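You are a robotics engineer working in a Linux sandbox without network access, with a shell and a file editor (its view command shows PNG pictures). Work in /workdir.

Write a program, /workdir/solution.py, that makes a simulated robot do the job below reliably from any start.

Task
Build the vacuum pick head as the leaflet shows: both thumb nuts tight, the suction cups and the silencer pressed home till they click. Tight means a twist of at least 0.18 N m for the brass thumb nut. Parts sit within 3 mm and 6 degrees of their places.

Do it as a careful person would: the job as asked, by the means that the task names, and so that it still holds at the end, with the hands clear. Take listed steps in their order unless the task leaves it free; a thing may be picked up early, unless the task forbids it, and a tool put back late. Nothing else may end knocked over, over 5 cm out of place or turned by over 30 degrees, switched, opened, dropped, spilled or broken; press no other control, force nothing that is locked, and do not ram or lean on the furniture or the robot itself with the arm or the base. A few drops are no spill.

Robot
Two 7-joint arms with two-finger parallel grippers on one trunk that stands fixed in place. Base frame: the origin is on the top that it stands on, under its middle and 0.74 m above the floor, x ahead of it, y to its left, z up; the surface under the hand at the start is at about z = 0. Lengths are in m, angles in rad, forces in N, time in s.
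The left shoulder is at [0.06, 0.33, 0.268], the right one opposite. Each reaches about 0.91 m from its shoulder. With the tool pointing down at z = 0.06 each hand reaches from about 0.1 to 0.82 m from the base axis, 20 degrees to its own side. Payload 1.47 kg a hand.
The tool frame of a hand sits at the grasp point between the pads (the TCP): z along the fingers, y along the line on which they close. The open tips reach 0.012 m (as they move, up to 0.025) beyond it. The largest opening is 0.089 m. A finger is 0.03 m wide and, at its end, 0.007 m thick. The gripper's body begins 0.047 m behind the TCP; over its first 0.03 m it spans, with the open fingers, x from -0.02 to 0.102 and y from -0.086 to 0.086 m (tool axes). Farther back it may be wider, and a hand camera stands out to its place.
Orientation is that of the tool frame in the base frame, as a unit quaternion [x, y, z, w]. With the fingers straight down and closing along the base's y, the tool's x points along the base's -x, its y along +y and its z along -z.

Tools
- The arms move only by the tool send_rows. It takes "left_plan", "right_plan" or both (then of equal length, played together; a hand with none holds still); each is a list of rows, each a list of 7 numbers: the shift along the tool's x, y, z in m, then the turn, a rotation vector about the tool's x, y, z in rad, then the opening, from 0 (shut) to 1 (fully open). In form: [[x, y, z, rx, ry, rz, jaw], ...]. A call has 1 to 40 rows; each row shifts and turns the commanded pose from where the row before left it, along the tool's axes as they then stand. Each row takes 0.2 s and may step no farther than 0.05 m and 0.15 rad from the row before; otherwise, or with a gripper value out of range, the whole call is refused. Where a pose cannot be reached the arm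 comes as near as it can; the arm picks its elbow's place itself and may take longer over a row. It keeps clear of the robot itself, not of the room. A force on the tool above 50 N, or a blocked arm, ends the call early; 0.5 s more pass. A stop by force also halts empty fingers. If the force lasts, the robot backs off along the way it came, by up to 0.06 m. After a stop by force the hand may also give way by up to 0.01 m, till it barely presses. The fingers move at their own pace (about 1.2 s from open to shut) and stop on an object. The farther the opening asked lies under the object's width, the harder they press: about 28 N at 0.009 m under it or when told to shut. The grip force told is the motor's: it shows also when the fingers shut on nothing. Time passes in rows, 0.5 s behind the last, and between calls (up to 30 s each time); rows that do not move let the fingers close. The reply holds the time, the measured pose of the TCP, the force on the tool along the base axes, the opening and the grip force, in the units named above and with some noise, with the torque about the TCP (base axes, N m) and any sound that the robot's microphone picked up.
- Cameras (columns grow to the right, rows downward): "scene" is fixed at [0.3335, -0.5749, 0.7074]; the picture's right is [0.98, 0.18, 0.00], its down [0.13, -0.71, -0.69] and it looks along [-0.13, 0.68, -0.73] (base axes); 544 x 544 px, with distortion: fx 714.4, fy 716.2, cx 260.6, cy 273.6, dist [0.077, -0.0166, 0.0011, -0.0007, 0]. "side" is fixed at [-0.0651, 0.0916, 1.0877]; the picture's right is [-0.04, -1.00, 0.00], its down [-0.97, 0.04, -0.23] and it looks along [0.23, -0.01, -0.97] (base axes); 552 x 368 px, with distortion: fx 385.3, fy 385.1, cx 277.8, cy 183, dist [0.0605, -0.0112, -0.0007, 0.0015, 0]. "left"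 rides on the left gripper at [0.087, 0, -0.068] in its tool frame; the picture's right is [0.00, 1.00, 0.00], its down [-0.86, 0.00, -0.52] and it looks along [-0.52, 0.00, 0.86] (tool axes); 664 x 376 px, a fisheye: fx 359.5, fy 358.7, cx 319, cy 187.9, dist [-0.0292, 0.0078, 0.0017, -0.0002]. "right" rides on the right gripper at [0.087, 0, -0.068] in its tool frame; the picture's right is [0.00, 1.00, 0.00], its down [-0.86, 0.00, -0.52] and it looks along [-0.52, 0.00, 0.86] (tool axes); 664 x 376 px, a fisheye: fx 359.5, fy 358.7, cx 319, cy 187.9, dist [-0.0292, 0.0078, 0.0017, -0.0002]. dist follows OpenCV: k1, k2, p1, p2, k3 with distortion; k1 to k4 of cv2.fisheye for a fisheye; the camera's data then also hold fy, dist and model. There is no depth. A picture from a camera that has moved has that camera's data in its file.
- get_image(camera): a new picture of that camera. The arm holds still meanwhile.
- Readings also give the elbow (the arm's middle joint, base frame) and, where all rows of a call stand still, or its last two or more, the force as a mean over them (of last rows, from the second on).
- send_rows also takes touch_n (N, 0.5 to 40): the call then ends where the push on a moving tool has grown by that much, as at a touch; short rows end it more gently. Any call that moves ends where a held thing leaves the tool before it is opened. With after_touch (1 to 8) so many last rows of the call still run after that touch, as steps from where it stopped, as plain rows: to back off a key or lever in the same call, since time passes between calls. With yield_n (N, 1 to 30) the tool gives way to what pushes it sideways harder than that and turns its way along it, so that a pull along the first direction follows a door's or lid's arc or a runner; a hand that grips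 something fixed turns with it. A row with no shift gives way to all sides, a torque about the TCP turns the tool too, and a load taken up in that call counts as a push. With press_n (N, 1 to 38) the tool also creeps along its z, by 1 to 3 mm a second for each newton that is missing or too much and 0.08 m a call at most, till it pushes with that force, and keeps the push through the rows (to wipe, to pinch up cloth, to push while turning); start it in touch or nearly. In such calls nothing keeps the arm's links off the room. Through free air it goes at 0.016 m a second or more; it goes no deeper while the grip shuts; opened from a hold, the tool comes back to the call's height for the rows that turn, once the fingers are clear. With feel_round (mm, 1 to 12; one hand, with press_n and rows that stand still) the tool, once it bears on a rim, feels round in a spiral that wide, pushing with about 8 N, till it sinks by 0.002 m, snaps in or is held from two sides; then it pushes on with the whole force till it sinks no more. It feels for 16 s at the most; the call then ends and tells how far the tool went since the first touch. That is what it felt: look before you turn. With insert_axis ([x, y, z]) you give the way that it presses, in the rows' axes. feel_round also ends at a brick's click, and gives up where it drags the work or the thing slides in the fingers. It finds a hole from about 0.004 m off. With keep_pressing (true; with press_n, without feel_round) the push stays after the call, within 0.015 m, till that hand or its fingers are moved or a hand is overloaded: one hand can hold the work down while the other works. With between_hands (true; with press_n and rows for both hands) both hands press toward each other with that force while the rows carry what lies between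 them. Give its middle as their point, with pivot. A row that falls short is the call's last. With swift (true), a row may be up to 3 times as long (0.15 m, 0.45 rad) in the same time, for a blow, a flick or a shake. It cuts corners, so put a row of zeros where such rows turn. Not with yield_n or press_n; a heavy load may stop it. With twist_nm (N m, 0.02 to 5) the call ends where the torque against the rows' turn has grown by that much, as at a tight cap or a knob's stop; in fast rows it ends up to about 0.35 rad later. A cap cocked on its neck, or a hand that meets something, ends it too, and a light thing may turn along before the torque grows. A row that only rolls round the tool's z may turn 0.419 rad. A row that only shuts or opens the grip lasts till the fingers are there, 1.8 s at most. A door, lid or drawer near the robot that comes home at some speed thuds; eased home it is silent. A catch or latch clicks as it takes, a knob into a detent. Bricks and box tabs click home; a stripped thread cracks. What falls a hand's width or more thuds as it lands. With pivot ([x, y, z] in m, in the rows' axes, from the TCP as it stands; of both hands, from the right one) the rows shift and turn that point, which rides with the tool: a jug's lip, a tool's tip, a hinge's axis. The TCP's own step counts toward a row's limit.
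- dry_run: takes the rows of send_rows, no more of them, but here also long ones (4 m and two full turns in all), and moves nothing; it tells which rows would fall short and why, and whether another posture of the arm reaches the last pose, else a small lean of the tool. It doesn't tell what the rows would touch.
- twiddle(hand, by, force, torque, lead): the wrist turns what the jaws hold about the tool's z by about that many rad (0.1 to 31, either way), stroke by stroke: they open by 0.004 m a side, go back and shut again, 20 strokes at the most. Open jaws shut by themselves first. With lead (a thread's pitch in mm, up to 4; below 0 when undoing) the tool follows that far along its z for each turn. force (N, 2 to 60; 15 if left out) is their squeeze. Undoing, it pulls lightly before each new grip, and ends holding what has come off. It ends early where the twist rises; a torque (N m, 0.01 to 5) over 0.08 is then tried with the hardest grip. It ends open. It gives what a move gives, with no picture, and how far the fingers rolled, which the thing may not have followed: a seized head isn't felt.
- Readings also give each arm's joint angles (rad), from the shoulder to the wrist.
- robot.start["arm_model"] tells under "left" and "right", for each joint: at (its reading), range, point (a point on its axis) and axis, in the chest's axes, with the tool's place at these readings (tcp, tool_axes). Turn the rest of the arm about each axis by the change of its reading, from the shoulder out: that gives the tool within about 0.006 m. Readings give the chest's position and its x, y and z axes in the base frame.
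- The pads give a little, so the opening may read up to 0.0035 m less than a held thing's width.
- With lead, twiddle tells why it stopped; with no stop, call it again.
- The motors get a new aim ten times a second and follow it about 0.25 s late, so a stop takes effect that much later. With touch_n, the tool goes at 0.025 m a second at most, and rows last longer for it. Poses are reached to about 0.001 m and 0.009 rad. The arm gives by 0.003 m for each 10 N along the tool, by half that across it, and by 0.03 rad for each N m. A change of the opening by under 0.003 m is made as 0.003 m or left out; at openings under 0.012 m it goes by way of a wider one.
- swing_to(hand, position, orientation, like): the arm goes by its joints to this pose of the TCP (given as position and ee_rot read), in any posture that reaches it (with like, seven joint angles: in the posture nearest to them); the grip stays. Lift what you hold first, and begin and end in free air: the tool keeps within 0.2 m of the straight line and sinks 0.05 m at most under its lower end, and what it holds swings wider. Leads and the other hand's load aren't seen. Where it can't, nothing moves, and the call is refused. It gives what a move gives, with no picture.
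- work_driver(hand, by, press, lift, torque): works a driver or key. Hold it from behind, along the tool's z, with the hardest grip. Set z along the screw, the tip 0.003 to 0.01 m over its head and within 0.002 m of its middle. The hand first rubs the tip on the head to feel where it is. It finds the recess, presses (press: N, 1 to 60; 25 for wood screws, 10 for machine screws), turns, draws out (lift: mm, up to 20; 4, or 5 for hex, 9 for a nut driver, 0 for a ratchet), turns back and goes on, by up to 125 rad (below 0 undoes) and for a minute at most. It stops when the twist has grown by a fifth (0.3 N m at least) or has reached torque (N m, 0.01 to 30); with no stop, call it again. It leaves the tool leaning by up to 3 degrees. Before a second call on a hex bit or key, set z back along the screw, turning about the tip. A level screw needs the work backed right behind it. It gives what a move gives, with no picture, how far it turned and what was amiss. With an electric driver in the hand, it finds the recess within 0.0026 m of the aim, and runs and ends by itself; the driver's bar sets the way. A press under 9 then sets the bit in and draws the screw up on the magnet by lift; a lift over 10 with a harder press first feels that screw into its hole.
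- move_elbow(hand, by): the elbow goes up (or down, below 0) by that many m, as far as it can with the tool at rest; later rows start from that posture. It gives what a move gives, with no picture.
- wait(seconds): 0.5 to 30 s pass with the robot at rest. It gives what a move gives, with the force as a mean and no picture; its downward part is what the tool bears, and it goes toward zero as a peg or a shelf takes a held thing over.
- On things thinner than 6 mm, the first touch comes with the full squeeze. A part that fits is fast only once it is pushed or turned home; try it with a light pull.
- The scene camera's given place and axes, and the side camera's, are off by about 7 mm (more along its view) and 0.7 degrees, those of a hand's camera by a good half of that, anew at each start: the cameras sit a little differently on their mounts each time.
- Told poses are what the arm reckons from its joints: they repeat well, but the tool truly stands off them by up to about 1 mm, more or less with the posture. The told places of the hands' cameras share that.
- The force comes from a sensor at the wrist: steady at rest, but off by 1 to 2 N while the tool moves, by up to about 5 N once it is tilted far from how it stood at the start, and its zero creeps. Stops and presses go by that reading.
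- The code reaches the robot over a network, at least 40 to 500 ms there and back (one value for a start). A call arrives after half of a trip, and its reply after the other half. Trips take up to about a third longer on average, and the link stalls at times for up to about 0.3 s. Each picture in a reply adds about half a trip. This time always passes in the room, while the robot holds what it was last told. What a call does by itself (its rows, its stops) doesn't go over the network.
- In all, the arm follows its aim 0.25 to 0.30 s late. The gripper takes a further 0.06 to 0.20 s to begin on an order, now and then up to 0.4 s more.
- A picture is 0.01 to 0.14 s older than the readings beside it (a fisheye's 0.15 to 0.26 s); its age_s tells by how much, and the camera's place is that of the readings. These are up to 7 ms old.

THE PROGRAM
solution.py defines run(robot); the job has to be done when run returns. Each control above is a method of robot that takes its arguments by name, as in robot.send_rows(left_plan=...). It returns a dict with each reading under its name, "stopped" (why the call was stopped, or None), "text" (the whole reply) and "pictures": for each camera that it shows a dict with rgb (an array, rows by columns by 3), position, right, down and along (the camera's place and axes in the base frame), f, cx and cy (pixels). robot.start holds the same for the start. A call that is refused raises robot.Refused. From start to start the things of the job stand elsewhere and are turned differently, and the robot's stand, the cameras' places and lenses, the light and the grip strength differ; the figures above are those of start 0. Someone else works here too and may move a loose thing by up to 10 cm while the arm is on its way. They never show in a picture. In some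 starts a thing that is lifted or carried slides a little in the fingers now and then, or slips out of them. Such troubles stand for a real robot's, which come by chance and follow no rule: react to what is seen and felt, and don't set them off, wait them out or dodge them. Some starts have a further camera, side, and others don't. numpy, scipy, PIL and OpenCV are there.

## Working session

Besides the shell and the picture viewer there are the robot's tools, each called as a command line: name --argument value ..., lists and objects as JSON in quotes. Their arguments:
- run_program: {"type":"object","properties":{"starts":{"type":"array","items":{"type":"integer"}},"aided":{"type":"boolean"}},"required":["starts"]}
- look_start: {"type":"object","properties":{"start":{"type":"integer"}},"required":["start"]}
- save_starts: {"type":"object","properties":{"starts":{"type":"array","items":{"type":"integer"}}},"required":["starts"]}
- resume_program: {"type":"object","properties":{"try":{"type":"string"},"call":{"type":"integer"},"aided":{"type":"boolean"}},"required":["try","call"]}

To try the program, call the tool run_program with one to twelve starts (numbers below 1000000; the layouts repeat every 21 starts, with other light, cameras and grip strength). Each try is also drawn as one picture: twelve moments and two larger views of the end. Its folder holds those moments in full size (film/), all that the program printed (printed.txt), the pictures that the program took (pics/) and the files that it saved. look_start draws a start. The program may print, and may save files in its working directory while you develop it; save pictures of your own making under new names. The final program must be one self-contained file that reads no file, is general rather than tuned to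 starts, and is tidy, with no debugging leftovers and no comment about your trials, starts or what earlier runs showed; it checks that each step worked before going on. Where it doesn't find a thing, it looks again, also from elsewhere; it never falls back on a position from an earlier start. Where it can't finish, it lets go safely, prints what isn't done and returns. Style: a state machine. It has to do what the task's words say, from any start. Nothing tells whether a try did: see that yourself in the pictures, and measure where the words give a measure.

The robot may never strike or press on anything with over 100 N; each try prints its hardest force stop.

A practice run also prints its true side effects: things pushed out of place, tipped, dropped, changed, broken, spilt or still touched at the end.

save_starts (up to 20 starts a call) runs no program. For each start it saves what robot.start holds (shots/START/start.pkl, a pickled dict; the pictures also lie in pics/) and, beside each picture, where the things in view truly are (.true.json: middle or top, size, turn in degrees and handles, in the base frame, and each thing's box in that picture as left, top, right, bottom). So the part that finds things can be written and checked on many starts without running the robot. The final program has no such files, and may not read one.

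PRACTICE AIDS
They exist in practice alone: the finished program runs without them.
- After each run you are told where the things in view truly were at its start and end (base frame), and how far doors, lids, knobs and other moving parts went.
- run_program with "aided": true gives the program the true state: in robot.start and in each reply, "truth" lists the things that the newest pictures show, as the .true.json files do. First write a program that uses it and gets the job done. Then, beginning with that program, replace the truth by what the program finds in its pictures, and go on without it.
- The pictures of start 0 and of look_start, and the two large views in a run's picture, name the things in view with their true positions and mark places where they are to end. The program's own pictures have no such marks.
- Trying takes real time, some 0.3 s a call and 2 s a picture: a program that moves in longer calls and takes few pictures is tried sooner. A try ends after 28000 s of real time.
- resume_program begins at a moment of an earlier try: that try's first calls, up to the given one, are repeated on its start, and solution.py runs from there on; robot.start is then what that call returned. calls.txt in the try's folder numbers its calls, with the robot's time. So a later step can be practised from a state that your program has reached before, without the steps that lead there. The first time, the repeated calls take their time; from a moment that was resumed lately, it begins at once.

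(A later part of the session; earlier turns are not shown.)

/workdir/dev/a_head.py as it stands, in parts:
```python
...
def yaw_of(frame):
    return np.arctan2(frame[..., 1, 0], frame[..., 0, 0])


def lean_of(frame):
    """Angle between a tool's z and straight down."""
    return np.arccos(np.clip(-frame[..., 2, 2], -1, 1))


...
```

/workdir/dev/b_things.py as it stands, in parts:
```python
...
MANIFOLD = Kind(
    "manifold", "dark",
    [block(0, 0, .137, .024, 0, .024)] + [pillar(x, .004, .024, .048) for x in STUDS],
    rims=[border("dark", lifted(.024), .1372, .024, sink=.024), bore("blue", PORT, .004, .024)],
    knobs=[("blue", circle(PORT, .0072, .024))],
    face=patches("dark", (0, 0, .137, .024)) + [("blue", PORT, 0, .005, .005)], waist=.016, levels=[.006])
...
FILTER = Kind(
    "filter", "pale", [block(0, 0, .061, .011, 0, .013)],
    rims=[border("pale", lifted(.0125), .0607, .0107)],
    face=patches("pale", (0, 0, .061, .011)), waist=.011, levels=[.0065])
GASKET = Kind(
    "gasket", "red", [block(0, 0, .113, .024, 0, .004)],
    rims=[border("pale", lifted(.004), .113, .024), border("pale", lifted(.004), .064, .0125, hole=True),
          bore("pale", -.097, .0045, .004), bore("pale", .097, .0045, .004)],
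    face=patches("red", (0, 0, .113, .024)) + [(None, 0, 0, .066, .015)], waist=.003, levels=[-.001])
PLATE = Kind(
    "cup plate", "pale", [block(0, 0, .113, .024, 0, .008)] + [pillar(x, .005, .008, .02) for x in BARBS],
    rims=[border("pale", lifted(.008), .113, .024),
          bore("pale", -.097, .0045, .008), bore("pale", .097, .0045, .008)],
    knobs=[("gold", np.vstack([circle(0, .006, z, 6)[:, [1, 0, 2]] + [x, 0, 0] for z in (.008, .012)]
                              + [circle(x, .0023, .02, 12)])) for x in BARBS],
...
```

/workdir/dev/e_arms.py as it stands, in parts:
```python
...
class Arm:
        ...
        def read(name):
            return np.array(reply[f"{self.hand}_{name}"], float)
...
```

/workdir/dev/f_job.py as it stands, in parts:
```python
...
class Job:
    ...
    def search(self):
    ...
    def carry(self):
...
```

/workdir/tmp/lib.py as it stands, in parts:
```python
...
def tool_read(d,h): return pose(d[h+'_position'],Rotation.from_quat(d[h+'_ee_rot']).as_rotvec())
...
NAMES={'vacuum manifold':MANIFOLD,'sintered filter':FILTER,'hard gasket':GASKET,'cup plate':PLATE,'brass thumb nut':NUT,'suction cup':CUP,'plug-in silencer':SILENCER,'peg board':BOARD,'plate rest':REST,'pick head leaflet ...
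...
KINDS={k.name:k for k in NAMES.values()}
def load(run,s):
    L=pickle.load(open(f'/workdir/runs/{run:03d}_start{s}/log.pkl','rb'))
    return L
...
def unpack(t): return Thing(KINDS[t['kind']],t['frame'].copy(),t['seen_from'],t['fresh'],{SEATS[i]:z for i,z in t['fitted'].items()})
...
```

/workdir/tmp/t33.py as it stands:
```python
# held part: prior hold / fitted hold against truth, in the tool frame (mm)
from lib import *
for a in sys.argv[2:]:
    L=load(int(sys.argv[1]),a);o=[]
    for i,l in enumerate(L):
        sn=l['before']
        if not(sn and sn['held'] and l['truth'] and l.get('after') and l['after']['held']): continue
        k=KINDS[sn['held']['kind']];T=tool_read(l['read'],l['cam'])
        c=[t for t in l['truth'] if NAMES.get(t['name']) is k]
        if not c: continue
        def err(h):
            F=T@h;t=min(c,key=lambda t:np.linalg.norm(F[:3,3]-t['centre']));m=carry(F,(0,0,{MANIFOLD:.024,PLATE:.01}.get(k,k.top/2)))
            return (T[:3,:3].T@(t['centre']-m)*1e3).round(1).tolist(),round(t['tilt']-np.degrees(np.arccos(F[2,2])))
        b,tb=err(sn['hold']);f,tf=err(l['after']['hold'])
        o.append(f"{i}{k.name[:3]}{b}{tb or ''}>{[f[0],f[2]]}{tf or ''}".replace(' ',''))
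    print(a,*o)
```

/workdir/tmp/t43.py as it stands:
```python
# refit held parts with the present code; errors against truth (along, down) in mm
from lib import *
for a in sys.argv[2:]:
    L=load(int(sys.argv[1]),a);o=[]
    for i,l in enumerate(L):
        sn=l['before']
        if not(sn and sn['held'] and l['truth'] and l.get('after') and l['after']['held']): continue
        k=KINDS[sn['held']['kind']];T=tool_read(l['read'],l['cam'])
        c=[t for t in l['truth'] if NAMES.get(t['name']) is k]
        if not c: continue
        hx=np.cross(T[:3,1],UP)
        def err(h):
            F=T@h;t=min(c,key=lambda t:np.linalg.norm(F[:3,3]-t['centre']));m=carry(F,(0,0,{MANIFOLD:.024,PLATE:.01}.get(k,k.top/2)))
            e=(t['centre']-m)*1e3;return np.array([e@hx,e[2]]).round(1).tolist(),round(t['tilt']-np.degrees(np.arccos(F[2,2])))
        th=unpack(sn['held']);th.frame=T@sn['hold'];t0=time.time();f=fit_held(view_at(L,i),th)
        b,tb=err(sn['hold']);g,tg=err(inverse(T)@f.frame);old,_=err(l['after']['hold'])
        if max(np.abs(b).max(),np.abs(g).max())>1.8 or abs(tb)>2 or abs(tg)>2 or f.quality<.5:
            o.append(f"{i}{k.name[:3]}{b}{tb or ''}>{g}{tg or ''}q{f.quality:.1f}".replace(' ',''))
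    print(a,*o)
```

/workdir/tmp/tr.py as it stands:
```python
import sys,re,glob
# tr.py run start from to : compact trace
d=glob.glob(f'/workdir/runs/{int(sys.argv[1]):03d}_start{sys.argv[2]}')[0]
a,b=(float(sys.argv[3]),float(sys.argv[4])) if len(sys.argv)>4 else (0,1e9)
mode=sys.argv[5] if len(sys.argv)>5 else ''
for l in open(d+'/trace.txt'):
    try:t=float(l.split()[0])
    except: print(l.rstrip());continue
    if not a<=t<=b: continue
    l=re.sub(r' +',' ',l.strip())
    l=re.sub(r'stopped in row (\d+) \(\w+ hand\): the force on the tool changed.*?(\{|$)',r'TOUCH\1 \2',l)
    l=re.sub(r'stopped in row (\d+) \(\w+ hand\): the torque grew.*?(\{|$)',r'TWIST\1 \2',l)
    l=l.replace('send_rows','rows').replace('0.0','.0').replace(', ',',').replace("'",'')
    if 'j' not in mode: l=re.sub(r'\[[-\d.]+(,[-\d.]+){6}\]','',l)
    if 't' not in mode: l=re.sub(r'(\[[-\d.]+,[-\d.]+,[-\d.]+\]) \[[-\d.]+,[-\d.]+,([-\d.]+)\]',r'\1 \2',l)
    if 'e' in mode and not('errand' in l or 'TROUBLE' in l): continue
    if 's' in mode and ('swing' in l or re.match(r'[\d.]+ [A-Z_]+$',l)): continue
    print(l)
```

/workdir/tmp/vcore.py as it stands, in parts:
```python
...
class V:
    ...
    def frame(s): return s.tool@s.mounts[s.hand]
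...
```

```bash
cd /workdir && for a in "7 118 145" "9 160 182" "17 160 182" "20 145 183"; do echo "== $a"; python tmp/tr.py 016 $a | cut -c1-190; done
```

```text
== 7 118 145
118.2 rows r 8 {touch_n: 3} [0.2971 -0.1963 .0491] [0.4,0.3,0.9] .0 .0216  TOUCH8 
118.2 RELEASE
118.2 off filter in its pocket [-0.2,-0.1,-3.3]
119.4 rows r 1 [0.2971 -0.1963 .0490] [0.2,0.4,.0] .0 .0375 
121.0 rows r 4 [0.2970 -0.1963 0.1344] [-0.1,0.1,-0.3] -.01 .0375 
122.1 picture 13
122.1 CHOOSE
122.1 errand right gasket att 0 -> gasket over the studs cost 1.4 open .064 lean 0 [0.1345 .0571 .0343] [0.2968 -0.1963 .0238] cpu 0.2
122.1 APPROACH
126.2 swing_to r 0 [0.1339 .0575 0.1189] [0.2,0.2,.0] .01 .0375 
127.7 rows r 1 [0.1344 .0574 0.1192] [0.3,0.2,-0.2] .0 .0644 
128.9 picture 14
128.9 CHOOSE
128.9 errand right gasket att 0 -> gasket over the studs cost 1.4 open .064 lean 0 [0.1339 .0566 .0347] [0.2968 -0.1963 .0238] cpu 0.2
128.9 GRASP
131.4 rows r 4 [0.1335 .0564 .0542] [0.1,0.4,-0.2] .01 .0644 
133.0 rows r 5 {touch_n: 4} [0.1336 .0570 .0350] [0.3,0.1,.0] .0 .0644 
135.1 rows r 1 [0.1335 .0570 .0350] [0.3,0.3,-0.1] .0 .0479 
136.6 rows r 4 [0.1333 .0565 0.1199] [0.3,0.2,-0.6] .0 .0479 
136.6 CARRY
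138.5 swing_to r 0 [0.2740 -.0295 0.1266] [3.0,-1.5,-0.5] -.01 .0235  stopped (right hand): the held thing left the tool; the commanded pose is now the measured one
138.5 POSTURE OFF [ 0.6 -0.3 0. 2.6 0. 0.8 1.4]
138.5 TROUBLE CARRY the gasket is not in the fingers
138.5 RECOVER
141.6 rows r 1 [0.2703 -.0264 0.1264] [0.4,0.2,-0.2] .0 .0641 
142.8 picture 15
142.8 CHOOSE
142.8 TROUBLE CHOOSE there is no way to bring a gasket to its seat
142.8 RECOVER
== 9 160 182
160.3 swing_to r 0 [-0.1841 -0.6207 0.4004] [0.4,.0,-0.2] .0 .0378 
165.2 swing_to l 0 [0.1477 0.5714 0.1180] [0.1,0.5,0.2] .0 .089 
166.8 rows l 1 [0.1466 0.5714 0.1192] [0.1,0.4,-0.3] .0 .064 
168.2 picture 17
168.2 CHOOSE
168.2 errand left gasket att 0 -> gasket over the studs cost 1.7 open .064 lean 0 [0.1470 0.5693 .0347] [0.3082 0.1424 .0243] cpu 0.6
168.2 GRASP
171.4 rows l 4 [0.1471 0.5692 .0552] [-0.1,-0.3,-0.2] .01 .064 
173.3 rows l 5 {touch_n: 4} [0.1470 0.5693 .0347] [-0.1,0.1,0.1] .0 .064 
175.4 rows l 1 [0.1471 0.5695 .0351] [.0,-0.1,0.2] .0 .048 
177.1 rows l 4 [0.1469 0.5692 0.1195] [-0.2,-0.1,-0.1] .0 .048 
177.1 CARRY
179.8 swing_to l 0 [0.3799 0.3434 0.1315] [0.4,-0.7,.0] -.01 .0176  stopped (left hand): the held thing left the tool; the commanded pose is now the measured one
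179.8 POSTURE OFF [ 0.4 -0.3 0. 2.6 0. 0.8 -0.6]
179.8 TROUBLE CARRY the gasket is not in the fingers
179.8 RECOVER
== 17 160 182
161.6 swing_to l 0 [.0549 0.5563 0.1210] [-0.2,-0.1,0.3] -.01 .014 
164.2 rows l 1 [.0545 0.5560 0.1213] [-0.3,0.2,0.7] -.01 .0645 
165.6 picture 14
165.6 CHOOSE
165.6 errand left gasket att 0 -> gasket over the studs cost 1.8 open .064 lean -15 [.0593 0.5462 .0377] [0.3192 -0.1943 .0239] cpu 0.8
165.6 GRASP
169.1 rows l 4 [.0567 0.5501 .0570] [-0.3,-0.2,0.3] .0 .0645 
171.0 rows l 5 {touch_n: 4} [.0594 0.5466 .0379] [-0.1,-0.1,0.3] .0 .0645 
173.1 rows l 1 [.0593 0.5466 .0381] [0.3,-0.2,0.4] -.01 .0481 
174.8 rows l 4 [.0541 0.5549 0.1215] [-0.2,-0.2,-0.1] .0 .0481 
174.8 CARRY
177.0 swing_to l 0 [.0540 0.5551 0.3296] [-0.5,-0.1,-0.3] .01 .0481 
179.6 swing_to l 0 [0.3791 0.4395 0.3290] [-0.1,-0.2,0.4] -.01 .0219  stopped (left hand): the held thing left the tool; the commanded pose is now the measured one {heard: thud}
179.6 TROUBLE CARRY the gasket is not in the fingers
179.6 RECOVER
== 20 145 183
148.9 swing_to l 0 [0.3905 0.3293 0.3299] [-0.2,.0,-0.3] .01 .0384 
151.2 swing_to l 0 [0.1204 0.5978 0.1195] [-0.1,-0.2,-0.4] .0 .0384 
153.3 rows l 1 [0.1200 0.5988 0.1188] [0.2,.0,-0.4] .01 .0643 
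154.4 picture 17
154.4 CHOOSE
154.4 errand left gasket att 0 -> gasket over the studs cost 1.5 open .064 lean 0 [0.1206 0.5983 .0347] [0.3395 -0.1155 .0238] cpu 0.4
154.4 GRASP
156.9 rows l 4 [0.1208 0.5985 .0548] [-0.3,-0.4,0.1] .0 .0643 
158.8 rows l 6 {touch_n: 4} [0.1206 0.5986 .0356] [.0,.0,-0.1] .0 .0643 
160.8 rows l 1 [0.1206 0.5988 .0357] [-0.2,-0.7,2.8] .0 .048 
162.2 rows l 4 [0.1207 0.5981 0.1204] [-0.1,.0,-0.9] -.02 .048 
162.2 CARRY
164.3 swing_to l 0 [0.3265 0.4907 0.1974] [.0,0.3,-0.5] .0 .0257  stopped (left hand): the held thing left the tool; the commanded pose is now the measured one {heard: thud}
164.3 POSTURE OFF [-0.3 -0.5 -0. 2.5 -0. 1.1 0. ]
164.3 TROUBLE CARRY the gasket is not in the fingers
164.3 RECOVER
167.4 rows l 1 [0.3262 0.4909 0.1966] [.0,0.3,-0.2] -.01 .0643 
168.5 picture 18
168.5 CHOOSE
168.5 errand left gasket att 0 -> gasket over the studs cost 1.4 open .064 lean 0 [0.3486 0.4713 .0226] [0.3395 -0.1155 .0238] cpu 0.3
168.5 APPROACH
170.9 swing_to l 0 [0.3483 0.4710 0.1072] [0.5,0.2,-0.5] .02 .0643 
172.1 picture 19
172.1 CHOOSE
172.1 errand left gasket att 0 -> gasket over the studs cost 1.2 open .064 lean 0 [0.3482 0.4710 .0226] [0.3395 -0.1155 .0238] cpu 0.2
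172.1 GRASP
174.3 rows l 4 [0.3482 0.4712 .0420] [0.2,-0.3,-0.1] .0 .0643 
176.0 rows l 5 {touch_n: 4} [0.3481 0.4712 .0231] [-0.2,.0,-0.3] .01 .0643 
178.0 rows l 1 [0.3484 0.4714 .0235] [-0.5,-0.1,1.8] .01 .048 
179.5 rows l 4 [0.3470 0.4706 0.1077] [-0.1,.0,-0.8] -.02 .048 
179.5 CARRY
181.3 swing_to l 0 [0.4012 0.3658 0.2789] [-0.1,0.7,-0.6] -.01 .0185  stopped (left hand): the held thing left the tool; the commanded pose is now the measured one {heard: thud}
181.3 TROUBLE CARRY the gasket is not in the fingers
181.3 RECOVER
```

```bash
cd /workdir && python tmp/tr.py 016 17 180 700 | grep -E "errand|TROUBLE|stopped|off " | cut -c1-170; cd tmp; python t33.py 16 17 9 20 7 14| cut -c1-1200
```

```text
184.3 errand left suction cup att 0 -> aside cost 2.9 open .031 lean 15 [0.2490 0.2972 .0391] [0.2600 0.6200 .0000] cpu 1.5
192.8 errand left suction cup att 0 -> aside cost 2.3 open .031 lean 15 [0.2487 0.2969 .0391] [0.1800 .0800 .0000] cpu 0.9
216.4 errand left cup plate att 0 -> aside cost 2.0 open .064 lean 2 [0.1689 0.6260 .0256] [0.2598 0.6199 .0075] cpu 2.4
229.2 errand left cup plate att 0 -> aside cost 0.6 open .064 lean 1 [0.1684 0.6258 .0242] [0.2199 0.6802 .0078] cpu 1.6
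251.9 errand left cup plate att 0 -> aside cost 0.4 open .064 lean 0 [0.2202 0.6802 .0226] [0.2200 0.6800 .0000] cpu 1.7
274.6 errand left cup plate att 0 -> aside cost 0.5 open .064 lean 0 [0.2197 0.6804 .0226] [0.2200 0.6800 .0000] cpu 1.7
297.8 errand left cup plate att 0 -> aside cost 0.4 open .064 lean 0 [0.2200 0.6806 .0226] [0.2200 0.6800 .0000] cpu 1.8
320.5 errand left cup plate att 0 -> aside cost 0.5 open .064 lean 0 [0.2202 0.6810 .0226] [0.2200 0.6800 .0000] cpu 1.8
345.3 errand left cup plate att 0 -> aside cost 0.6 open .064 lean 0 [0.2199 0.6816 .0226] [0.2200 0.6800 .0000] cpu 1.6
368.1 errand left cup plate att 0 -> aside cost 0.7 open .064 lean 0 [0.2200 0.6809 .0226] [0.2200 0.6800 .0000] cpu 1.7
384.8 rows l 6 [0.2193 0.6806 .0497] [-1.1,-0.5,0.2] -.01 .0181  stopped in row 6 (left hand): the held thing left the tool; the commanded pose is now the measured one
384.8 TROUBLE SET_DOWN a move was cut short
391.7 errand left cup plate att 0 -> aside cost 0.4 open .064 lean 0 [0.2201 0.6801 .0226] [0.2200 0.6800 .0000] cpu 1.7
408.1 rows l 6 [0.2188 0.6809 .0443] [-1.2,0.1,1.1] .0 .0351  stopped in row 6 (left hand): the held thing left the tool; the commanded pose is now the measured one
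408.1 TROUBLE SET_DOWN a move was cut short
415.1 errand left cup plate att 0 -> aside cost 0.5 open .064 lean 0 [0.2188 0.6802 .0226] [0.2200 0.6800 .0000] cpu 1.7
438.0 errand left cup plate att 0 -> aside cost 0.6 open .064 lean 0 [0.2200 0.6804 .0226] [0.2200 0.6800 .0000] cpu 1.7
462.2 errand left cup plate att 0 -> aside cost 0.7 open .064 lean 0 [0.2203 0.6807 .0226] [0.2200 0.6800 .0000] cpu 1.7
485.5 errand left cup plate att 0 -> aside cost 0.5 open .064 lean 0 [0.2201 0.6812 .0226] [0.2200 0.6800 .0000] cpu 1.7
509.8 errand left cup plate att 0 -> aside cost 0.4 open .064 lean 0 [0.2194 0.6805 .0226] [0.2200 0.6800 .0000] cpu 1.7
532.8 errand left cup plate att 0 -> aside cost 0.5 open .064 lean 0 [0.2201 0.6809 .0226] [0.2200 0.6800 .0000] cpu 1.7
555.4 errand left cup plate att 0 -> aside cost 0.6 open .064 lean 0 [0.2203 0.6801 .0226] [0.2200 0.6800 .0000] cpu 1.7
571.5 rows l 6 [0.2189 0.6822 .0773] [-1.6,.0,0.1] -.01 .0157  stopped in row 5 (left hand): the held thing left the tool; the commanded pose is now the measured one
571.5 TROUBLE SET_DOWN a move was cut short
578.3 errand left gasket att 0 -> aside cost 6.7 open .055 lean -30 [0.2772 0.3171 .0272] [0.3600 0.6600 .0000] cpu 1.9
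586.3 errand left gasket att 0 -> aside cost 6.5 open .055 lean -30 [0.2772 0.3175 .0272] [0.3600 0.6600 .0000] cpu 1.9
593.3 TROUBLE GRASP the fingers met something above the gasket
598.4 errand left gasket att 0 -> gasket over the studs cost 5.3 open .055 lean 15 [0.2785 0.3856 .0258] [0.3192 -0.1943 .0239] cpu 0.7
604.4 errand left gasket att 0 -> gasket over the studs cost 4.7 open .055 lean 15 [0.2786 0.4142 .0257] [0.3192 -0.1943 .0239] cpu 0.8
610.7 TROUBLE GRASP the fingers met something above the gasket
615.0 errand left gasket att 0 -> gasket over the studs cost 5.2 open .055 lean -15 [0.2786 0.4142 .0258] [0.3192 -0.1943 .0239] cpu 1.0
624.8 errand left gasket att 0 -> gasket over the studs cost 4.6 open .055 lean -15 [0.2790 0.4140 .0257] [0.3192 -0.1943 .0239] cpu 0.7
630.9 TROUBLE GRASP the fingers met something above the gasket
635.3 errand left gasket att 0 -> gasket over the studs cost 5.2 open .055 lean 15 [0.2786 0.3823 .0258] [0.3192 -0.1943 .0239] cpu 1.1
641.0 errand left gasket att 0 -> gasket over the studs cost 5.0 open .055 lean 15 [0.2786 0.3818 .0258] [0.3192 -0.1943 .0239] cpu 1.0
647.9 TROUBLE GRASP the fingers met something above the gasket
652.2 errand left gasket att 0 -> gasket over the studs cost 5.5 open .055 lean 15 [0.2797 0.4377 .0258] [0.3192 -0.1943 .0239] cpu 1.1
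657.7 errand left gasket att 0 -> gasket over the studs cost 5.4 open .055 lean 15 [0.2794 0.4376 .0258] [0.3192 -0.1943 .0239] cpu 1.2
692.0 rows l 5 {press_n: 8,feel_round: 4} [0.3197 -0.1667 .0522] [-1.1,-0.2,0.5] .03 .0481  stopped in row 5 (left hand): it sank and bears again,or is held from two side
692.0 off gasket over the studs [-1.9,0.1,-0.7]
696.3 errand left cup plate att 0 -> cup plate over the studs cost 1.9 open .064 lean -0 [0.2191 0.6833 .0226] [0.3200 -0.1961 .0279] cpu 1.1
17 9man[-0.6,0.1,-0.6]>[-0.2,-0.5] 12fil[0.1,0.3,-0.7]>[0.4,-1.1] 17suc[0.1,-0.3,0.1]1>[0.1,0.1]1 20cup[1.0,-1.2,-1.7]>[0.6,-0.6] 22cup[0.3,-0.4,-0.6]>[0.8,-1.0] 24cup[0.6,-0.4,-0.0]>[1.0,-0.6] 26cup[0.1,-0.1,-0.9]>[0.4,-1.5] 28cup[1.3,-0.1,-0.7]>[1.2,-1.4] 30cup[0.1,-0.3,-0.6]>[0.5,-1.1] 32cup[0.3,-0.3,5.3]>[0.8,-0.9] 34cup[-0.2,0.3,-0.7]>[0.4,-0.9] 36cup[0.4,0.3,-0.9]>[0.9,-1.3] 38cup[-0.0,0.4,-0.4]>[0.6,-0.7] 40cup[0.4,0.2,-0.9]>[0.9,-1.5] 42cup[0.2,-0.4,-0.9]>[0.9,-1.8] 44cup[0.5,-0.6,-0.3]>[0.7,-0.9] 46cup[0.2,0.3,-0.3]>[1.1,-0.6] 48cup[-0.3,-0.0,0.2]>[0.1,-0.4] 59gas[-1.9,0.0,3.2]5>[0.3,-0.1]1 62cup[0.8,0.3,3.6]>[0.7,-0.9] 65thu[0.1,-0.3,0.4]>[0.1,0.4] 68thu[0.2,-0.4,0.1]>[0.2,0.1] 71suc[-0.5,0.6,-0.8]1>[-0.5,-0.8]1 74suc[0.1,0.2,-0.6]>[0.1,-0.6] 77suc[-0.3,0.5,-0.3]>[-0.3,-0.3] 80suc[-0.5,0.5,0.2]>[-0.5,0.2] 83suc[0.2,0.2,-1.0]>[0.2,-1.0] 86sil[-0.9,0.7,0.3]>[-0.9,0.3]
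9 9man[-0.7,-0.8,0.4]>[-0.6,1.6]-1 12suc[0.7,-1.1,-0.2]>[0.7,-0.2] 15fil[0.1,-0.6,1.3]>[-0.2,0.4] 23gas[-0.0,-0.3,-0.3]>[0.5,-0.5]
20 9man[0.3,-0.0,-0.6]>[1.1,-1.0] 12suc[-0.1,-0.1,-0.2]>[-0.1,-0.2] 15fil[0.2,0.7,0.3]>[0.1,0.5] 22gas[-0.9,-0.0,0.4]>[-0.1,-0.1] 26cup[0.1,0.2,-0.9]>[0.2,-1.1] 29cup[0.1,0.1,-0.3]1>[0.4,-0.4] 31cup[0.7,0.7,-1.1]1>[1.4,-1.4] 35thu[-0.3,0.2,0.2]>[-0.3,0.2] 38thu[-0.4,-0.6,-0.0]>[-0.4,-0.0] 40thu[-0.2,-0.3,-0.2]>[-0.2,-0.2] 43suc[-0.7,0.2,-0.6]1>[-0.7,-0.6]1 46suc[-0.5,-0.2,-0.3]1>[-0.5,-0.3]1 49suc[-0.5,0.6,0.7]>[-0.5,0.7] 52suc[-0.3,0.1,-0.2]>[-0.3,-0.2] 55suc[0.4,0.0,-0.4]>[0.4,-0.4] 58sil[-0.0,-0.4,0.7]>[-0.0,0.7]
7 9man[0.7,0.2,0.3]>[1.0,-0.6] 12fil[0.2,-0.6,-0.2]>[0.7,-1.4] 18gas[0.2,-0.3,-2.0]2>[0.3,-1.7]2 21gas[-1.1,0.1,-0.2]>[-0.7,-0.8] 24cup[0.3,0.4,5.4]2>[0.5,-0.7] 27thu[-0.4,0.3,0.5]>[-0.4,0.5] 28thu[0.1,0.7,0.6]>[0.1,0.6] 31thu[0.9,-0.7,-0.3]>[0.9,-0.3] 34thu[0.2,0.2,0.5]>[0.2,0.5] 37suc[-0.4,0.2,-0.2]1>[-0.4,-0.2]1 40suc[0.2,-0.1,0.3]1>[0.2,0.3]1 43suc[-0.9,-0.0,-1.3]1>[-0.9,-1.3]1 46suc[0.2,-0.2,-0.3]1>[0.2,-0.3]1 49suc[-0.7,-0.5,-0.4]1>[-0.7,-0.4]1 52sil[0.7,0.0,-0.3]>[0.7,-0.3]/workdir/tmp/t33.py:13: RuntimeWarning: invalid value encountered in arccos
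  return (T[:3,:3].T@(t['centre']-m)*1e3).round(1).tolist(),round(t['tilt']-np.degrees(np.arccos(F[2,2])))
Traceback (most recent call last):
  File "/workdir/tmp/t33.py", line 14, in <module>
    b,tb=err(sn['hold']);f,tf=err(l['after']['hold'])
         ~~~^^^^^^^^^^^^
  File "/workdir/tmp/t33.py", line 13, in err
    return (T[:3,:3].T@(t['centre']-m)*1e3).round(1).tolist(),round(t['tilt']-np.degrees(np.arccos(F[2,2])))
                                                              ~~~~~^^^^^^^^^^^^^^^^^^^^^^^^^^^^^^^^^^^^^^^^^
ValueError: cannot convert float NaN to integer
```

```bash
cd /workdir && sed -i 's/np.arccos(F\[2,2\])/np.arccos(min(F[2,2],1))/' tmp/t33.py tmp/t43.py; for a in "14 134 175" "14 228 260" "20 205 243" "3 232 270"; do echo "== $a"; python tmp/tr.py 016 $a | grep -v "^[0-9.]* \(CARRY\|RELEASE\|INSERT\)$" | cut -c1-200; done
```

```text
== 14 134 175
135.6 rows r 5 {touch_n: 4} [0.2857 -0.4805 .0340] [-0.1,0.3,-0.4] .01 .0644 
137.7 rows r 1 [0.2853 -0.4798 .0347] [-0.4,0.1,0.1] .01 .048 
139.1 rows r 4 [0.2852 -0.4797 0.1195] [-0.8,.0,-0.2] .0 .048 
141.3 swing_to r 0 [0.1067 -0.7203 0.1302] [-0.2,0.2,-0.2] .01 .048 
142.4 picture 15
144.7 rows r 6 [0.1253 -0.6466 .0749] [.0,0.4,-0.3] .0 .048 
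147.3 rows r 17 {touch_n: 3} [0.1249 -0.6467 .0591] [-0.6,0.2,0.6] .02 .048  TOUCH10 
148.4 rows r 2 [0.1248 -0.6467 .0566] [.0,0.2,-0.2] .0 .048 
149.4 rows r 2 [0.1248 -0.6469 .0541] [-0.3,-0.2,0.3] .01 .048 
150.4 rows r 2 [0.1251 -0.6469 .0513] [-0.3,-0.3,.0] -.01 .048 
151.5 rows r 2 [0.1248 -0.6470 .0490] [-0.4,.0,-0.1] .0 .048 
152.5 rows r 2 [0.1250 -0.6474 .0473] [-0.1,0.6,3.0] -.07 .048 
153.3 rows r 1 [0.1250 -0.6475 .0471] [-0.1,3.2,8.7] -.06 .048 
154.2 rows r 1 [0.1251 -0.6473 .0472] [-0.6,0.9,6.0] -.03 .048 
155.0 rows r 1 [0.1251 -0.6473 .0470] [-0.9,1.3,8.3] -.02 .048 
168.0 rows r 5 {press_n: 8,feel_round: 4} [0.1268 -0.6386 .0472] [0.4,1.4,11.0] -0.8 .048  {the right tool went since the first touch: [.0017,.0086,.0002]}
169.0 rows r 2 [0.1262 -0.6369 .0481] [-1.2,-1.6,1.4] -0.42 .048 
169.9 rows r 1 [0.1262 -0.6367 .0480] [-1.2,-2.0,0.7] -0.34 .048 
170.7 rows r 1 [0.1262 -0.6367 .0480] [-0.5,-0.5,0.8] -0.33 .048 
171.5 rows r 1 [0.1261 -0.6366 .0484] [-0.3,-0.6,-0.8] -0.3 .048 
171.5 off gasket over the studs [-1.5,-10.1,-4.9]
172.7 rows r 1 [0.1262 -0.6366 .0484] [-0.3,0.1,0.6] .0 .064 
174.2 rows r 4 [0.1229 -0.6348 0.1339] [0.1,0.3,0.2] .01 .064 
174.2 TROUBLE RELEASE a move was cut short
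174.2 RECOVER
== 14 228 260
228.4 rows r 5 {touch_n: 4} [0.1533 -0.6426 .0542] [-0.7,0.3,0.3] .01 .0644 
230.3 rows r 1 [0.1532 -0.6427 .0543] [-0.9,0.2,0.3] .05 .048 
231.4 rows r 4 {touch_n: 3} [0.1532 -0.6427 .0543] [-0.6,0.3,0.6] .06 .048  TOUCH2 
232.4 rows r 2 [0.1532 -0.6428 .0543] [-1.7,2.2,6.4] .07 .048 
233.2 rows r 1 [0.1532 -0.6428 .0543] [-2.3,3.2,9.4] .07 .048 
234.1 rows r 1 [0.1532 -0.6428 .0542] [-1.0,0.8,8.0] .03 .048 
250.3 rows r 5 {press_n: 8,feel_round: 4} [0.1445 -0.6405 .0538] [1.6,-6.5,9.7] .01 .048  {the right tool went since the first touch: [-.0089,.0023,-.0001]}
251.4 rows r 2 [0.1437 -0.6386 .0537] [1.8,-4.3,0.5] .04 .048 
252.2 rows r 1 [0.1437 -0.6386 .0537] [1.7,-3.9,0.8] .09 .048 
253.0 rows r 1 [0.1437 -0.6387 .0536] [2.8,-1.9,1.5] .07 .048 
253.8 rows r 1 [0.1437 -0.6387 .0536] [1.5,-2.2,0.1] .08 .048 
254.7 rows r 1 [0.1438 -0.6387 .0536] [1.4,-2.1,0.1] .08 .048 
255.5 rows r 1 [0.1438 -0.6387 .0536] [1.6,-2.3,.0] .08 .048 
256.3 rows r 1 [0.1437 -0.6389 .0536] [2.3,-0.8,.0] .06 .048 
257.2 rows r 1 [0.1438 -0.6389 .0536] [0.6,-0.6,0.5] .08 .048 
257.2 off gasket over the studs [10.8,1.0,1.2]
258.4 rows r 1 [0.1438 -0.6389 .0535] [-0.1,-0.1,.0] -.02 .0644 
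259.9 rows r 4 [0.1629 -0.6444 0.1334] [-0.2,0.5,.0] .02 .0644 
259.9 TROUBLE RELEASE a move was cut short
259.9 RECOVER
== 20 205 243
206.3 rows l 6 [0.3394 -.0868 .0817] [-0.5,.0,-0.3] -.03 .048 
209.5 rows l 17 {touch_n: 3} [0.3399 -.0869 .0614] [-0.1,0.3,.0] .01 .048  TOUCH13 
210.6 rows l 2 [0.3400 -.0868 .0597] [0.7,2.6,2.0] .04 .048 
211.5 rows l 1 [0.3399 -.0867 .0580] [-0.5,2.2,1.8] .0 .048 
212.4 rows l 1 [0.3395 -.0863 .0557] [0.2,-0.6,0.7] .07 .048 
213.5 rows l 2 [0.3398 -.0864 .0552] [-1.7,2.8,7.0] .01 .048 
214.4 rows l 1 [0.3398 -.0864 .0552] [-0.6,1.3,6.1] .01 .048 
215.3 rows l 1 [0.3398 -.0864 .0552] [-0.6,1.3,6.3] .01 .048 
216.2 rows l 1 [0.3398 -.0864 .0552] [-1.1,2.3,8.4] .0 .048 
233.1 rows l 5 {press_n: 8,feel_round: 4} [0.3340 -.0848 .0489] [5.1,-2.8,7.5] 0.24 .0485  {the left tool went since the first touch: [-.006,.0017,-.0066]}
234.1 rows l 2 [0.3314 -.0831 .0491] [2.5,-1.5,4.0] .07 .0485 
235.0 rows l 1 [0.3315 -.0832 .0491] [2.1,-1.3,2.4] .05 .0485 
235.9 rows l 1 [0.3314 -.0832 .0491] [2.7,-2.1,0.1] .04 .0485 
236.8 rows l 1 [0.3314 -.0832 .0491] [2.6,-2.2,0.2] .04 .0485 
237.7 rows l 1 [0.3312 -.0833 .0492] [1.6,-0.1,1.9] -.03 .0485 
238.6 rows l 1 [0.3312 -.0833 .0492] [2.3,-2.2,-0.3] .04 .0485 
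239.5 rows l 1 [0.3312 -.0833 .0492] [2.2,-2.1,-0.3] .02 .0485 
240.4 rows l 1 [0.3313 -.0833 .0492] [0.3,0.1,0.6] .03 .0485 
240.4 off gasket over the studs [-2.9,8.2,2.6]
241.7 rows l 1 [0.3314 -.0832 .0492] [-0.3,-0.1,-0.1] -.01 .0643 
== 3 232 270
233.5 rows l 15 {touch_n: 3} [0.3395 -0.2022 .0745] [0.4,0.6,-0.7] -.05 .0479  TOUCH6 
234.6 rows l 2 [0.3400 -0.2032 .0737] [0.5,0.5,2.1] -.05 .0479 
235.8 rows l 2 [0.3396 -0.2030 .0715] [1.9,-1.0,3.0] .06 .0479 
236.8 rows l 1 [0.3392 -0.2028 .0691] [1.5,-0.9,3.4] .08 .0479 
237.7 rows l 1 [0.3394 -0.2027 .0674] [1.3,0.2,3.7] .02 .0479 
238.7 rows l 1 [0.3396 -0.2028 .0654] [1.1,0.9,4.1] -.01 .0479 
239.7 rows l 1 [0.3395 -0.2028 .0643] [1.3,-0.1,4.3] .04 .0479 
240.7 rows l 1 [0.3394 -0.2027 .0631] [1.4,0.1,4.7] .03 .0479 
241.7 rows l 1 [0.3395 -0.2030 .0621] [1.0,0.9,5.8] .04 .0479 
242.6 rows l 1 [0.3396 -0.2029 .0621] [0.4,0.5,7.0] .01 .0479 
243.6 rows l 1 [0.3397 -0.2029 .0620] [-0.2,1.6,8.9] -.03 .0479 
260.6 rows l 5 {press_n: 8,feel_round: 4} [0.3404 -0.2020 .0620] [.0,0.1,6.4] .03 .0479  {the left tool went since the first touch: [.0007,.0008,.0]}
261.6 rows l 1 [0.3403 -0.2013 .0621] [0.4,-0.1,3.6] -0.15 .0479 
262.6 rows l 1 [0.3400 -0.2012 .0622] [0.8,-0.3,1.8] -.08 .0479 
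262.6 off cup plate over the studs [0.1,0.1,-7.2]
263.9 rows l 1 [0.3412 -0.2009 .0614] [0.7,0.1,0.5] -.03 .0642 
265.4 rows l 4 [0.3401 -0.1909 0.1451] [0.7,.0,0.6] -.04 .0642 
266.7 picture 20
266.7 TROUBLE RELEASE the cup plate is not home
266.7 RECOVER
```

```bash
cd /workdir/tmp && export OMP_NUM_THREADS=1; cat > t47.py <<'EOF'
# flat insertions: errors at the holes (mm, along/across the manifold) and outcome
from lib import *
import re
for a in sys.argv[1:]:
  run,S=a.split(':');run=int(run)
  for s in S.split(','):
    L=load(run,s);lines=open(f'/workdir/runs/{run:03d}_start{s}/trace.txt').read().split('\n');pic=None
    for n,x in enumerate(lines):
        m=re.search(r'picture (\d+)',x)
        if m: pic=int(m[1])
        if x.endswith('INSERT') and 'TROUBLE' not in x and 'picture' in lines[n-1]:
            l=L[pic];sn=l['after'];k=KINDS[sn['held']['kind']]
            if k not in(GASKET,PLATE,FILTER): continue
            man=[unpack(t) for t in sn['things'] if t['kind']=='manifold'][0];T={NAMES.get(t['name']):t for t in l['truth']}
            def err(F,t,x):
                if t is None: return np.full(3,np.nan)
                dy=(t['yaw']-np.degrees(yaw_of(F))+90)%180-90;e=t['centre']-carry(F,(0,0,t['size'][2]/2));return np.r_[e[:2]*1e3,dy]
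            em=err(man.frame,T.get(MANIFOLD),0);F=sn['held']['frame'];eh=err(F,T.get(k),0)
            # part error turns with the hand between lookout and seat: same yaw, so no change
            R=man.frame[:2,:2];ep=(eh[:2]-em[:2])@R+[0,np.radians(em[2])*24.5];dy=eh[2]-em[2]
            end=next(i for i in range(n+1,len(lines)) if re.search(r'(RELEASE|TROUBLE)',lines[i]));seg=lines[n:end+8]
            res=('FR ' if any('feel_round' in y for y in lines[n:end]) else '')+f"calls {end-n-1} "+' '.join(y.split(']')[0][-18:] for y in seg if ' off ' in y)+(' TROUBLE' if any('TROUBLE' in y for y in seg) else '')
            hx=sn['hold'][0,3]*1e3
            print(run,s,pic,k.name[:3],f'hx {hx:.0f} lean {np.degrees(lean_of(tool_read(l["read"],l["cam"]))):.0f} man',(em[:2]@R).round(1),f'{em[2]:.2f}','part',(eh[:2]@R).round(1),f'{eh[2]:.2f}','| rel',ep.round(1),f'{np.radians(dy)*97:.1f}',res)
EOF
python t47.py 12:8,2,3,4,5,12,13 16:6,7,9,14,15,17,18,19,20,3 2>&1 | grep -v fil | cut -c1-170; python - <<'EOF'
import pickle
L=pickle.load(open('/workdir/runs/016_start3/log.pkl','rb'));print(L[19]['truth'][0])
EOF
```

```text
12 2 22 gas hx 8 lean 15 man [0.2 0.8] 0.23 part [-0.7 -0.4] 0.40 | rel [-0.9 -1.1] 0.3 calls 2 s [-0.2, 0.6, -1.2
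12 2 25 cup hx 8 lean 15 man [0.6 0.8] 0.42 part [-0.4 -0.1] 0.58 | rel [-1.  -0.7] 0.3 calls 2 ds [-0.2, 0.4, 0.1
12 3 16 gas hx 9 lean 15 man [-0.3 -0.6] -0.36 part [-0.6 -0.5] -0.35 | rel [-0.3 -0.1] 0.0 calls 2 s [-0.3, 0.4, -0.5
12 3 19 cup hx 7 lean 15 man [-0.  -0.5] -0.27 part [ 0.5 -0.1] -0.37 | rel [0.5 0.3] -0.2 FR calls 4 ds [3.9, -9.2, 0.2
12 4 22 gas hx 8 lean 15 man [-0.8  0.4] -0.32 part [0.3 0.3] -0.36 | rel [ 1.2 -0.2] -0.1 FR calls 4 ds [-8.3, 3.8, 1.6
12 4 25 cup hx 8 lean 15 man [-1.2  0.2] -0.08 part [-0.4 -0.3] -0.09 | rel [ 0.8 -0.6] -0.0 FR calls 3  [-0.5, -0.3, -0.3
12 5 18 gas hx -0 lean 0 man [-0.  -0.1] -0.47 part [0.1 0.7] -0.07 | rel [0.1 0.6] 0.7 FR calls 4  TROUBLE
12 5 20 gas hx -0 lean 1 man [-0.6 -0.9] -0.06 part [0.4 0.8] -0.36 | rel [1.  1.6] -0.5 FR calls 3 ds [0.5, -0.6, 1.3
12 5 23 cup hx -0 lean 0 man [0.3 0.8] 0.38 part [-0.5  0.8] 0.53 | rel [-0.8  0.2] 0.3 FR calls 3 s [-1.6, -1.3, 1.0
12 12 17 gas hx -0 lean 0 man [-0.3  0.9] 0.19 part [0.5 0.1] 0.51 | rel [ 0.7 -0.7] 0.5 FR calls 4 ds [9.5, 5.2, -1.5
12 12 20 cup hx -1 lean 0 man [-1.  1.] -0.17 part [1.  0.2] -0.40 | rel [ 2.1 -0.9] -0.4 FR calls 3 s [-0.9, -0.3, 1.5
12 13 15 gas hx -0 lean 0 man [-1.  -0.6] 0.32 part [0.  0.3] 0.40 | rel [1.  1.1] 0.1 FR calls 3 s [-0.6, 1.4, -1.8
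12 13 20 cup hx 0 lean 0 man [-0.6 -0.1] 0.12 part [ 0.4 -0.9] 0.14 | rel [ 1.1 -0.7] 0.0 calls 2 ds [-0.4, 0.3, 0.6
16 6 16 gas hx 0 lean 0 man [1.5 0.5] 0.35 part [1.6 0.3] -0.09 | rel [0.1 0. ] -0.7 calls 7 s [0.5, -0.5, -3.4
16 6 19 cup hx -19 lean 15 man [ 0.4 -0.3] 0.19 part [0.6 0.3] -0.22 | rel [0.2 0.7] -0.7 calls 8 uds [0.3, 0.5, 0.1
16 7 21 gas hx -1 lean 0 man [0.5 0.8] 0.26 part [0.7 0.1] 0.24 | rel [ 0.2 -0.6] -0.0 calls 2 ds [0.2, -0.3, 0.7
16 7 24 cup hx 11 lean 0 man [0.5 1.3] 0.20 part [-0.5  0.3] 0.51 | rel [-1.  -0.9] 0.5 FR calls 5 uds [0.6, 2.1, 1.4
16 9 23 gas hx -0 lean 0 man [ 0.6 -1. ] -0.66 part [0.5 0.2] 0.30 | rel [-0.  1.] 1.6 calls 1  TROUBLE
16 14 15 gas hx -2 lean 0 man [-0.3 -0.3] -0.53 part [-0.3 -0.6] -0.47 | rel [ 0.  -0.5] 0.1 FR calls 15 [-1.5, -10.1, -4.9 TROUBLE
16 14 33 cup hx 6 lean 15 man [ 0.3 -1. ] 0.22 part [-0.3 -0.4] 0.55 | rel [-0.6  0.7] 0.5 FR calls 9 s [-2.1, -0.9, 0.7
16 15 16 gas hx -11 lean 30 man [-1.  -0.9] -0.17 part [-0.2 -0.3] -0.06 | rel [0.8 0.5] 0.2 calls 2 s [-0.7, 0.1, -1.4
16 15 21 cup hx -0 lean 0 man [-1.8 -2. ] -0.08 part [-0.7 -0.5] -0.44 | rel [1.1 1.4] -0.6 calls 13 s [0.2, -0.5, -3.4
16 17 59 gas hx 16 lean 15 man [-0.1  0.1] 0.09 part [ 0.2 -0.2] -0.15 | rel [ 0.3 -0.3] -0.4 FR calls 6 s [-1.9, 0.1, -0.7
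16 17 62 cup hx -0 lean 0 man [ 0.4 -0.8] -0.11 part [ 0.7 -0.2] 0.09 | rel [0.2 0.5] 0.3 calls 9 ds [-0.5, 0.4, 0.9
16 18 15 gas hx 8 lean 15 man [1.6 0.9] 0.21 part [0.7 0.8] 0.52 | rel [-1. -0.] 0.5 calls 19 s [0.7, -0.6, -0.9
16 18 18 cup hx -1 lean 0 man [1.5 0.5] 0.36 part [1.2 0.5] 0.43 | rel [-0.3  0.2] 0.1 calls 9 s [0.3, -0.3, -3.4
16 19 15 gas hx -1 lean 0 man [-1.   0.3] -0.52 part [-0.3  0.2] 0.66 | rel [ 0.7 -0.4] 2.0 calls 5  [-0.3, -0.2, -2.1
16 19 18 cup hx -1 lean 0 man [-0.8  0.3] -0.07 part [-0.8 -0. ] 0.03 | rel [ 0.  -0.4] 0.2 calls 2 uds [0.2, 0.2, 0.4
16 20 22 gas hx 35 lean 15 man [-1.5  1. ] 0.48 part [-0.1  0.1] 0.36 | rel [ 1.4 -0.7] -0.2 FR calls 18 ds [-2.9, 8.2, 2.6 TROUBLE
16 20 26 cup hx -0 lean 0 man [-1.  -0.2] 0.47 part [ 0.2 -0.1] 0.52 | rel [1.1 0.3] 0.1 calls 10 s [-0.5, 0.3, -4.6 TROUBLE
16 20 31 cup hx -1 lean 0 man [-0.8 -0.6] 0.11 part [ 1.4 -0.6] -0.03 | rel [ 2.2 -0. ] -0.3 FR calls 11 ds [-3.0, 0.5, 1.5
16 3 16 gas hx 8 lean 15 man [-0.6  1.4] 0.44 part [-0.2 -0.4] 0.46 | rel [ 0.5 -1.6] 0.0 FR calls 12  [-0.3, -2.3, -0.4
16 3 19 cup hx 7 lean 15 man [-0.3  1. ] 0.34 part [-53.7   0. ] -0.49 | rel [-53.5  -0.8] -1.4 FR calls 15 ds [0.1, 0.1, -7.2 TROUBLE
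{'name': 'sintered filter', 'centre': [0.34, -0.203, 0.021], 'size': [0.122, 0.022, 0.013], 'yaw': -90.0, 'tilt': 0, 'foot_top_z': [0.014, 0.027]}
```

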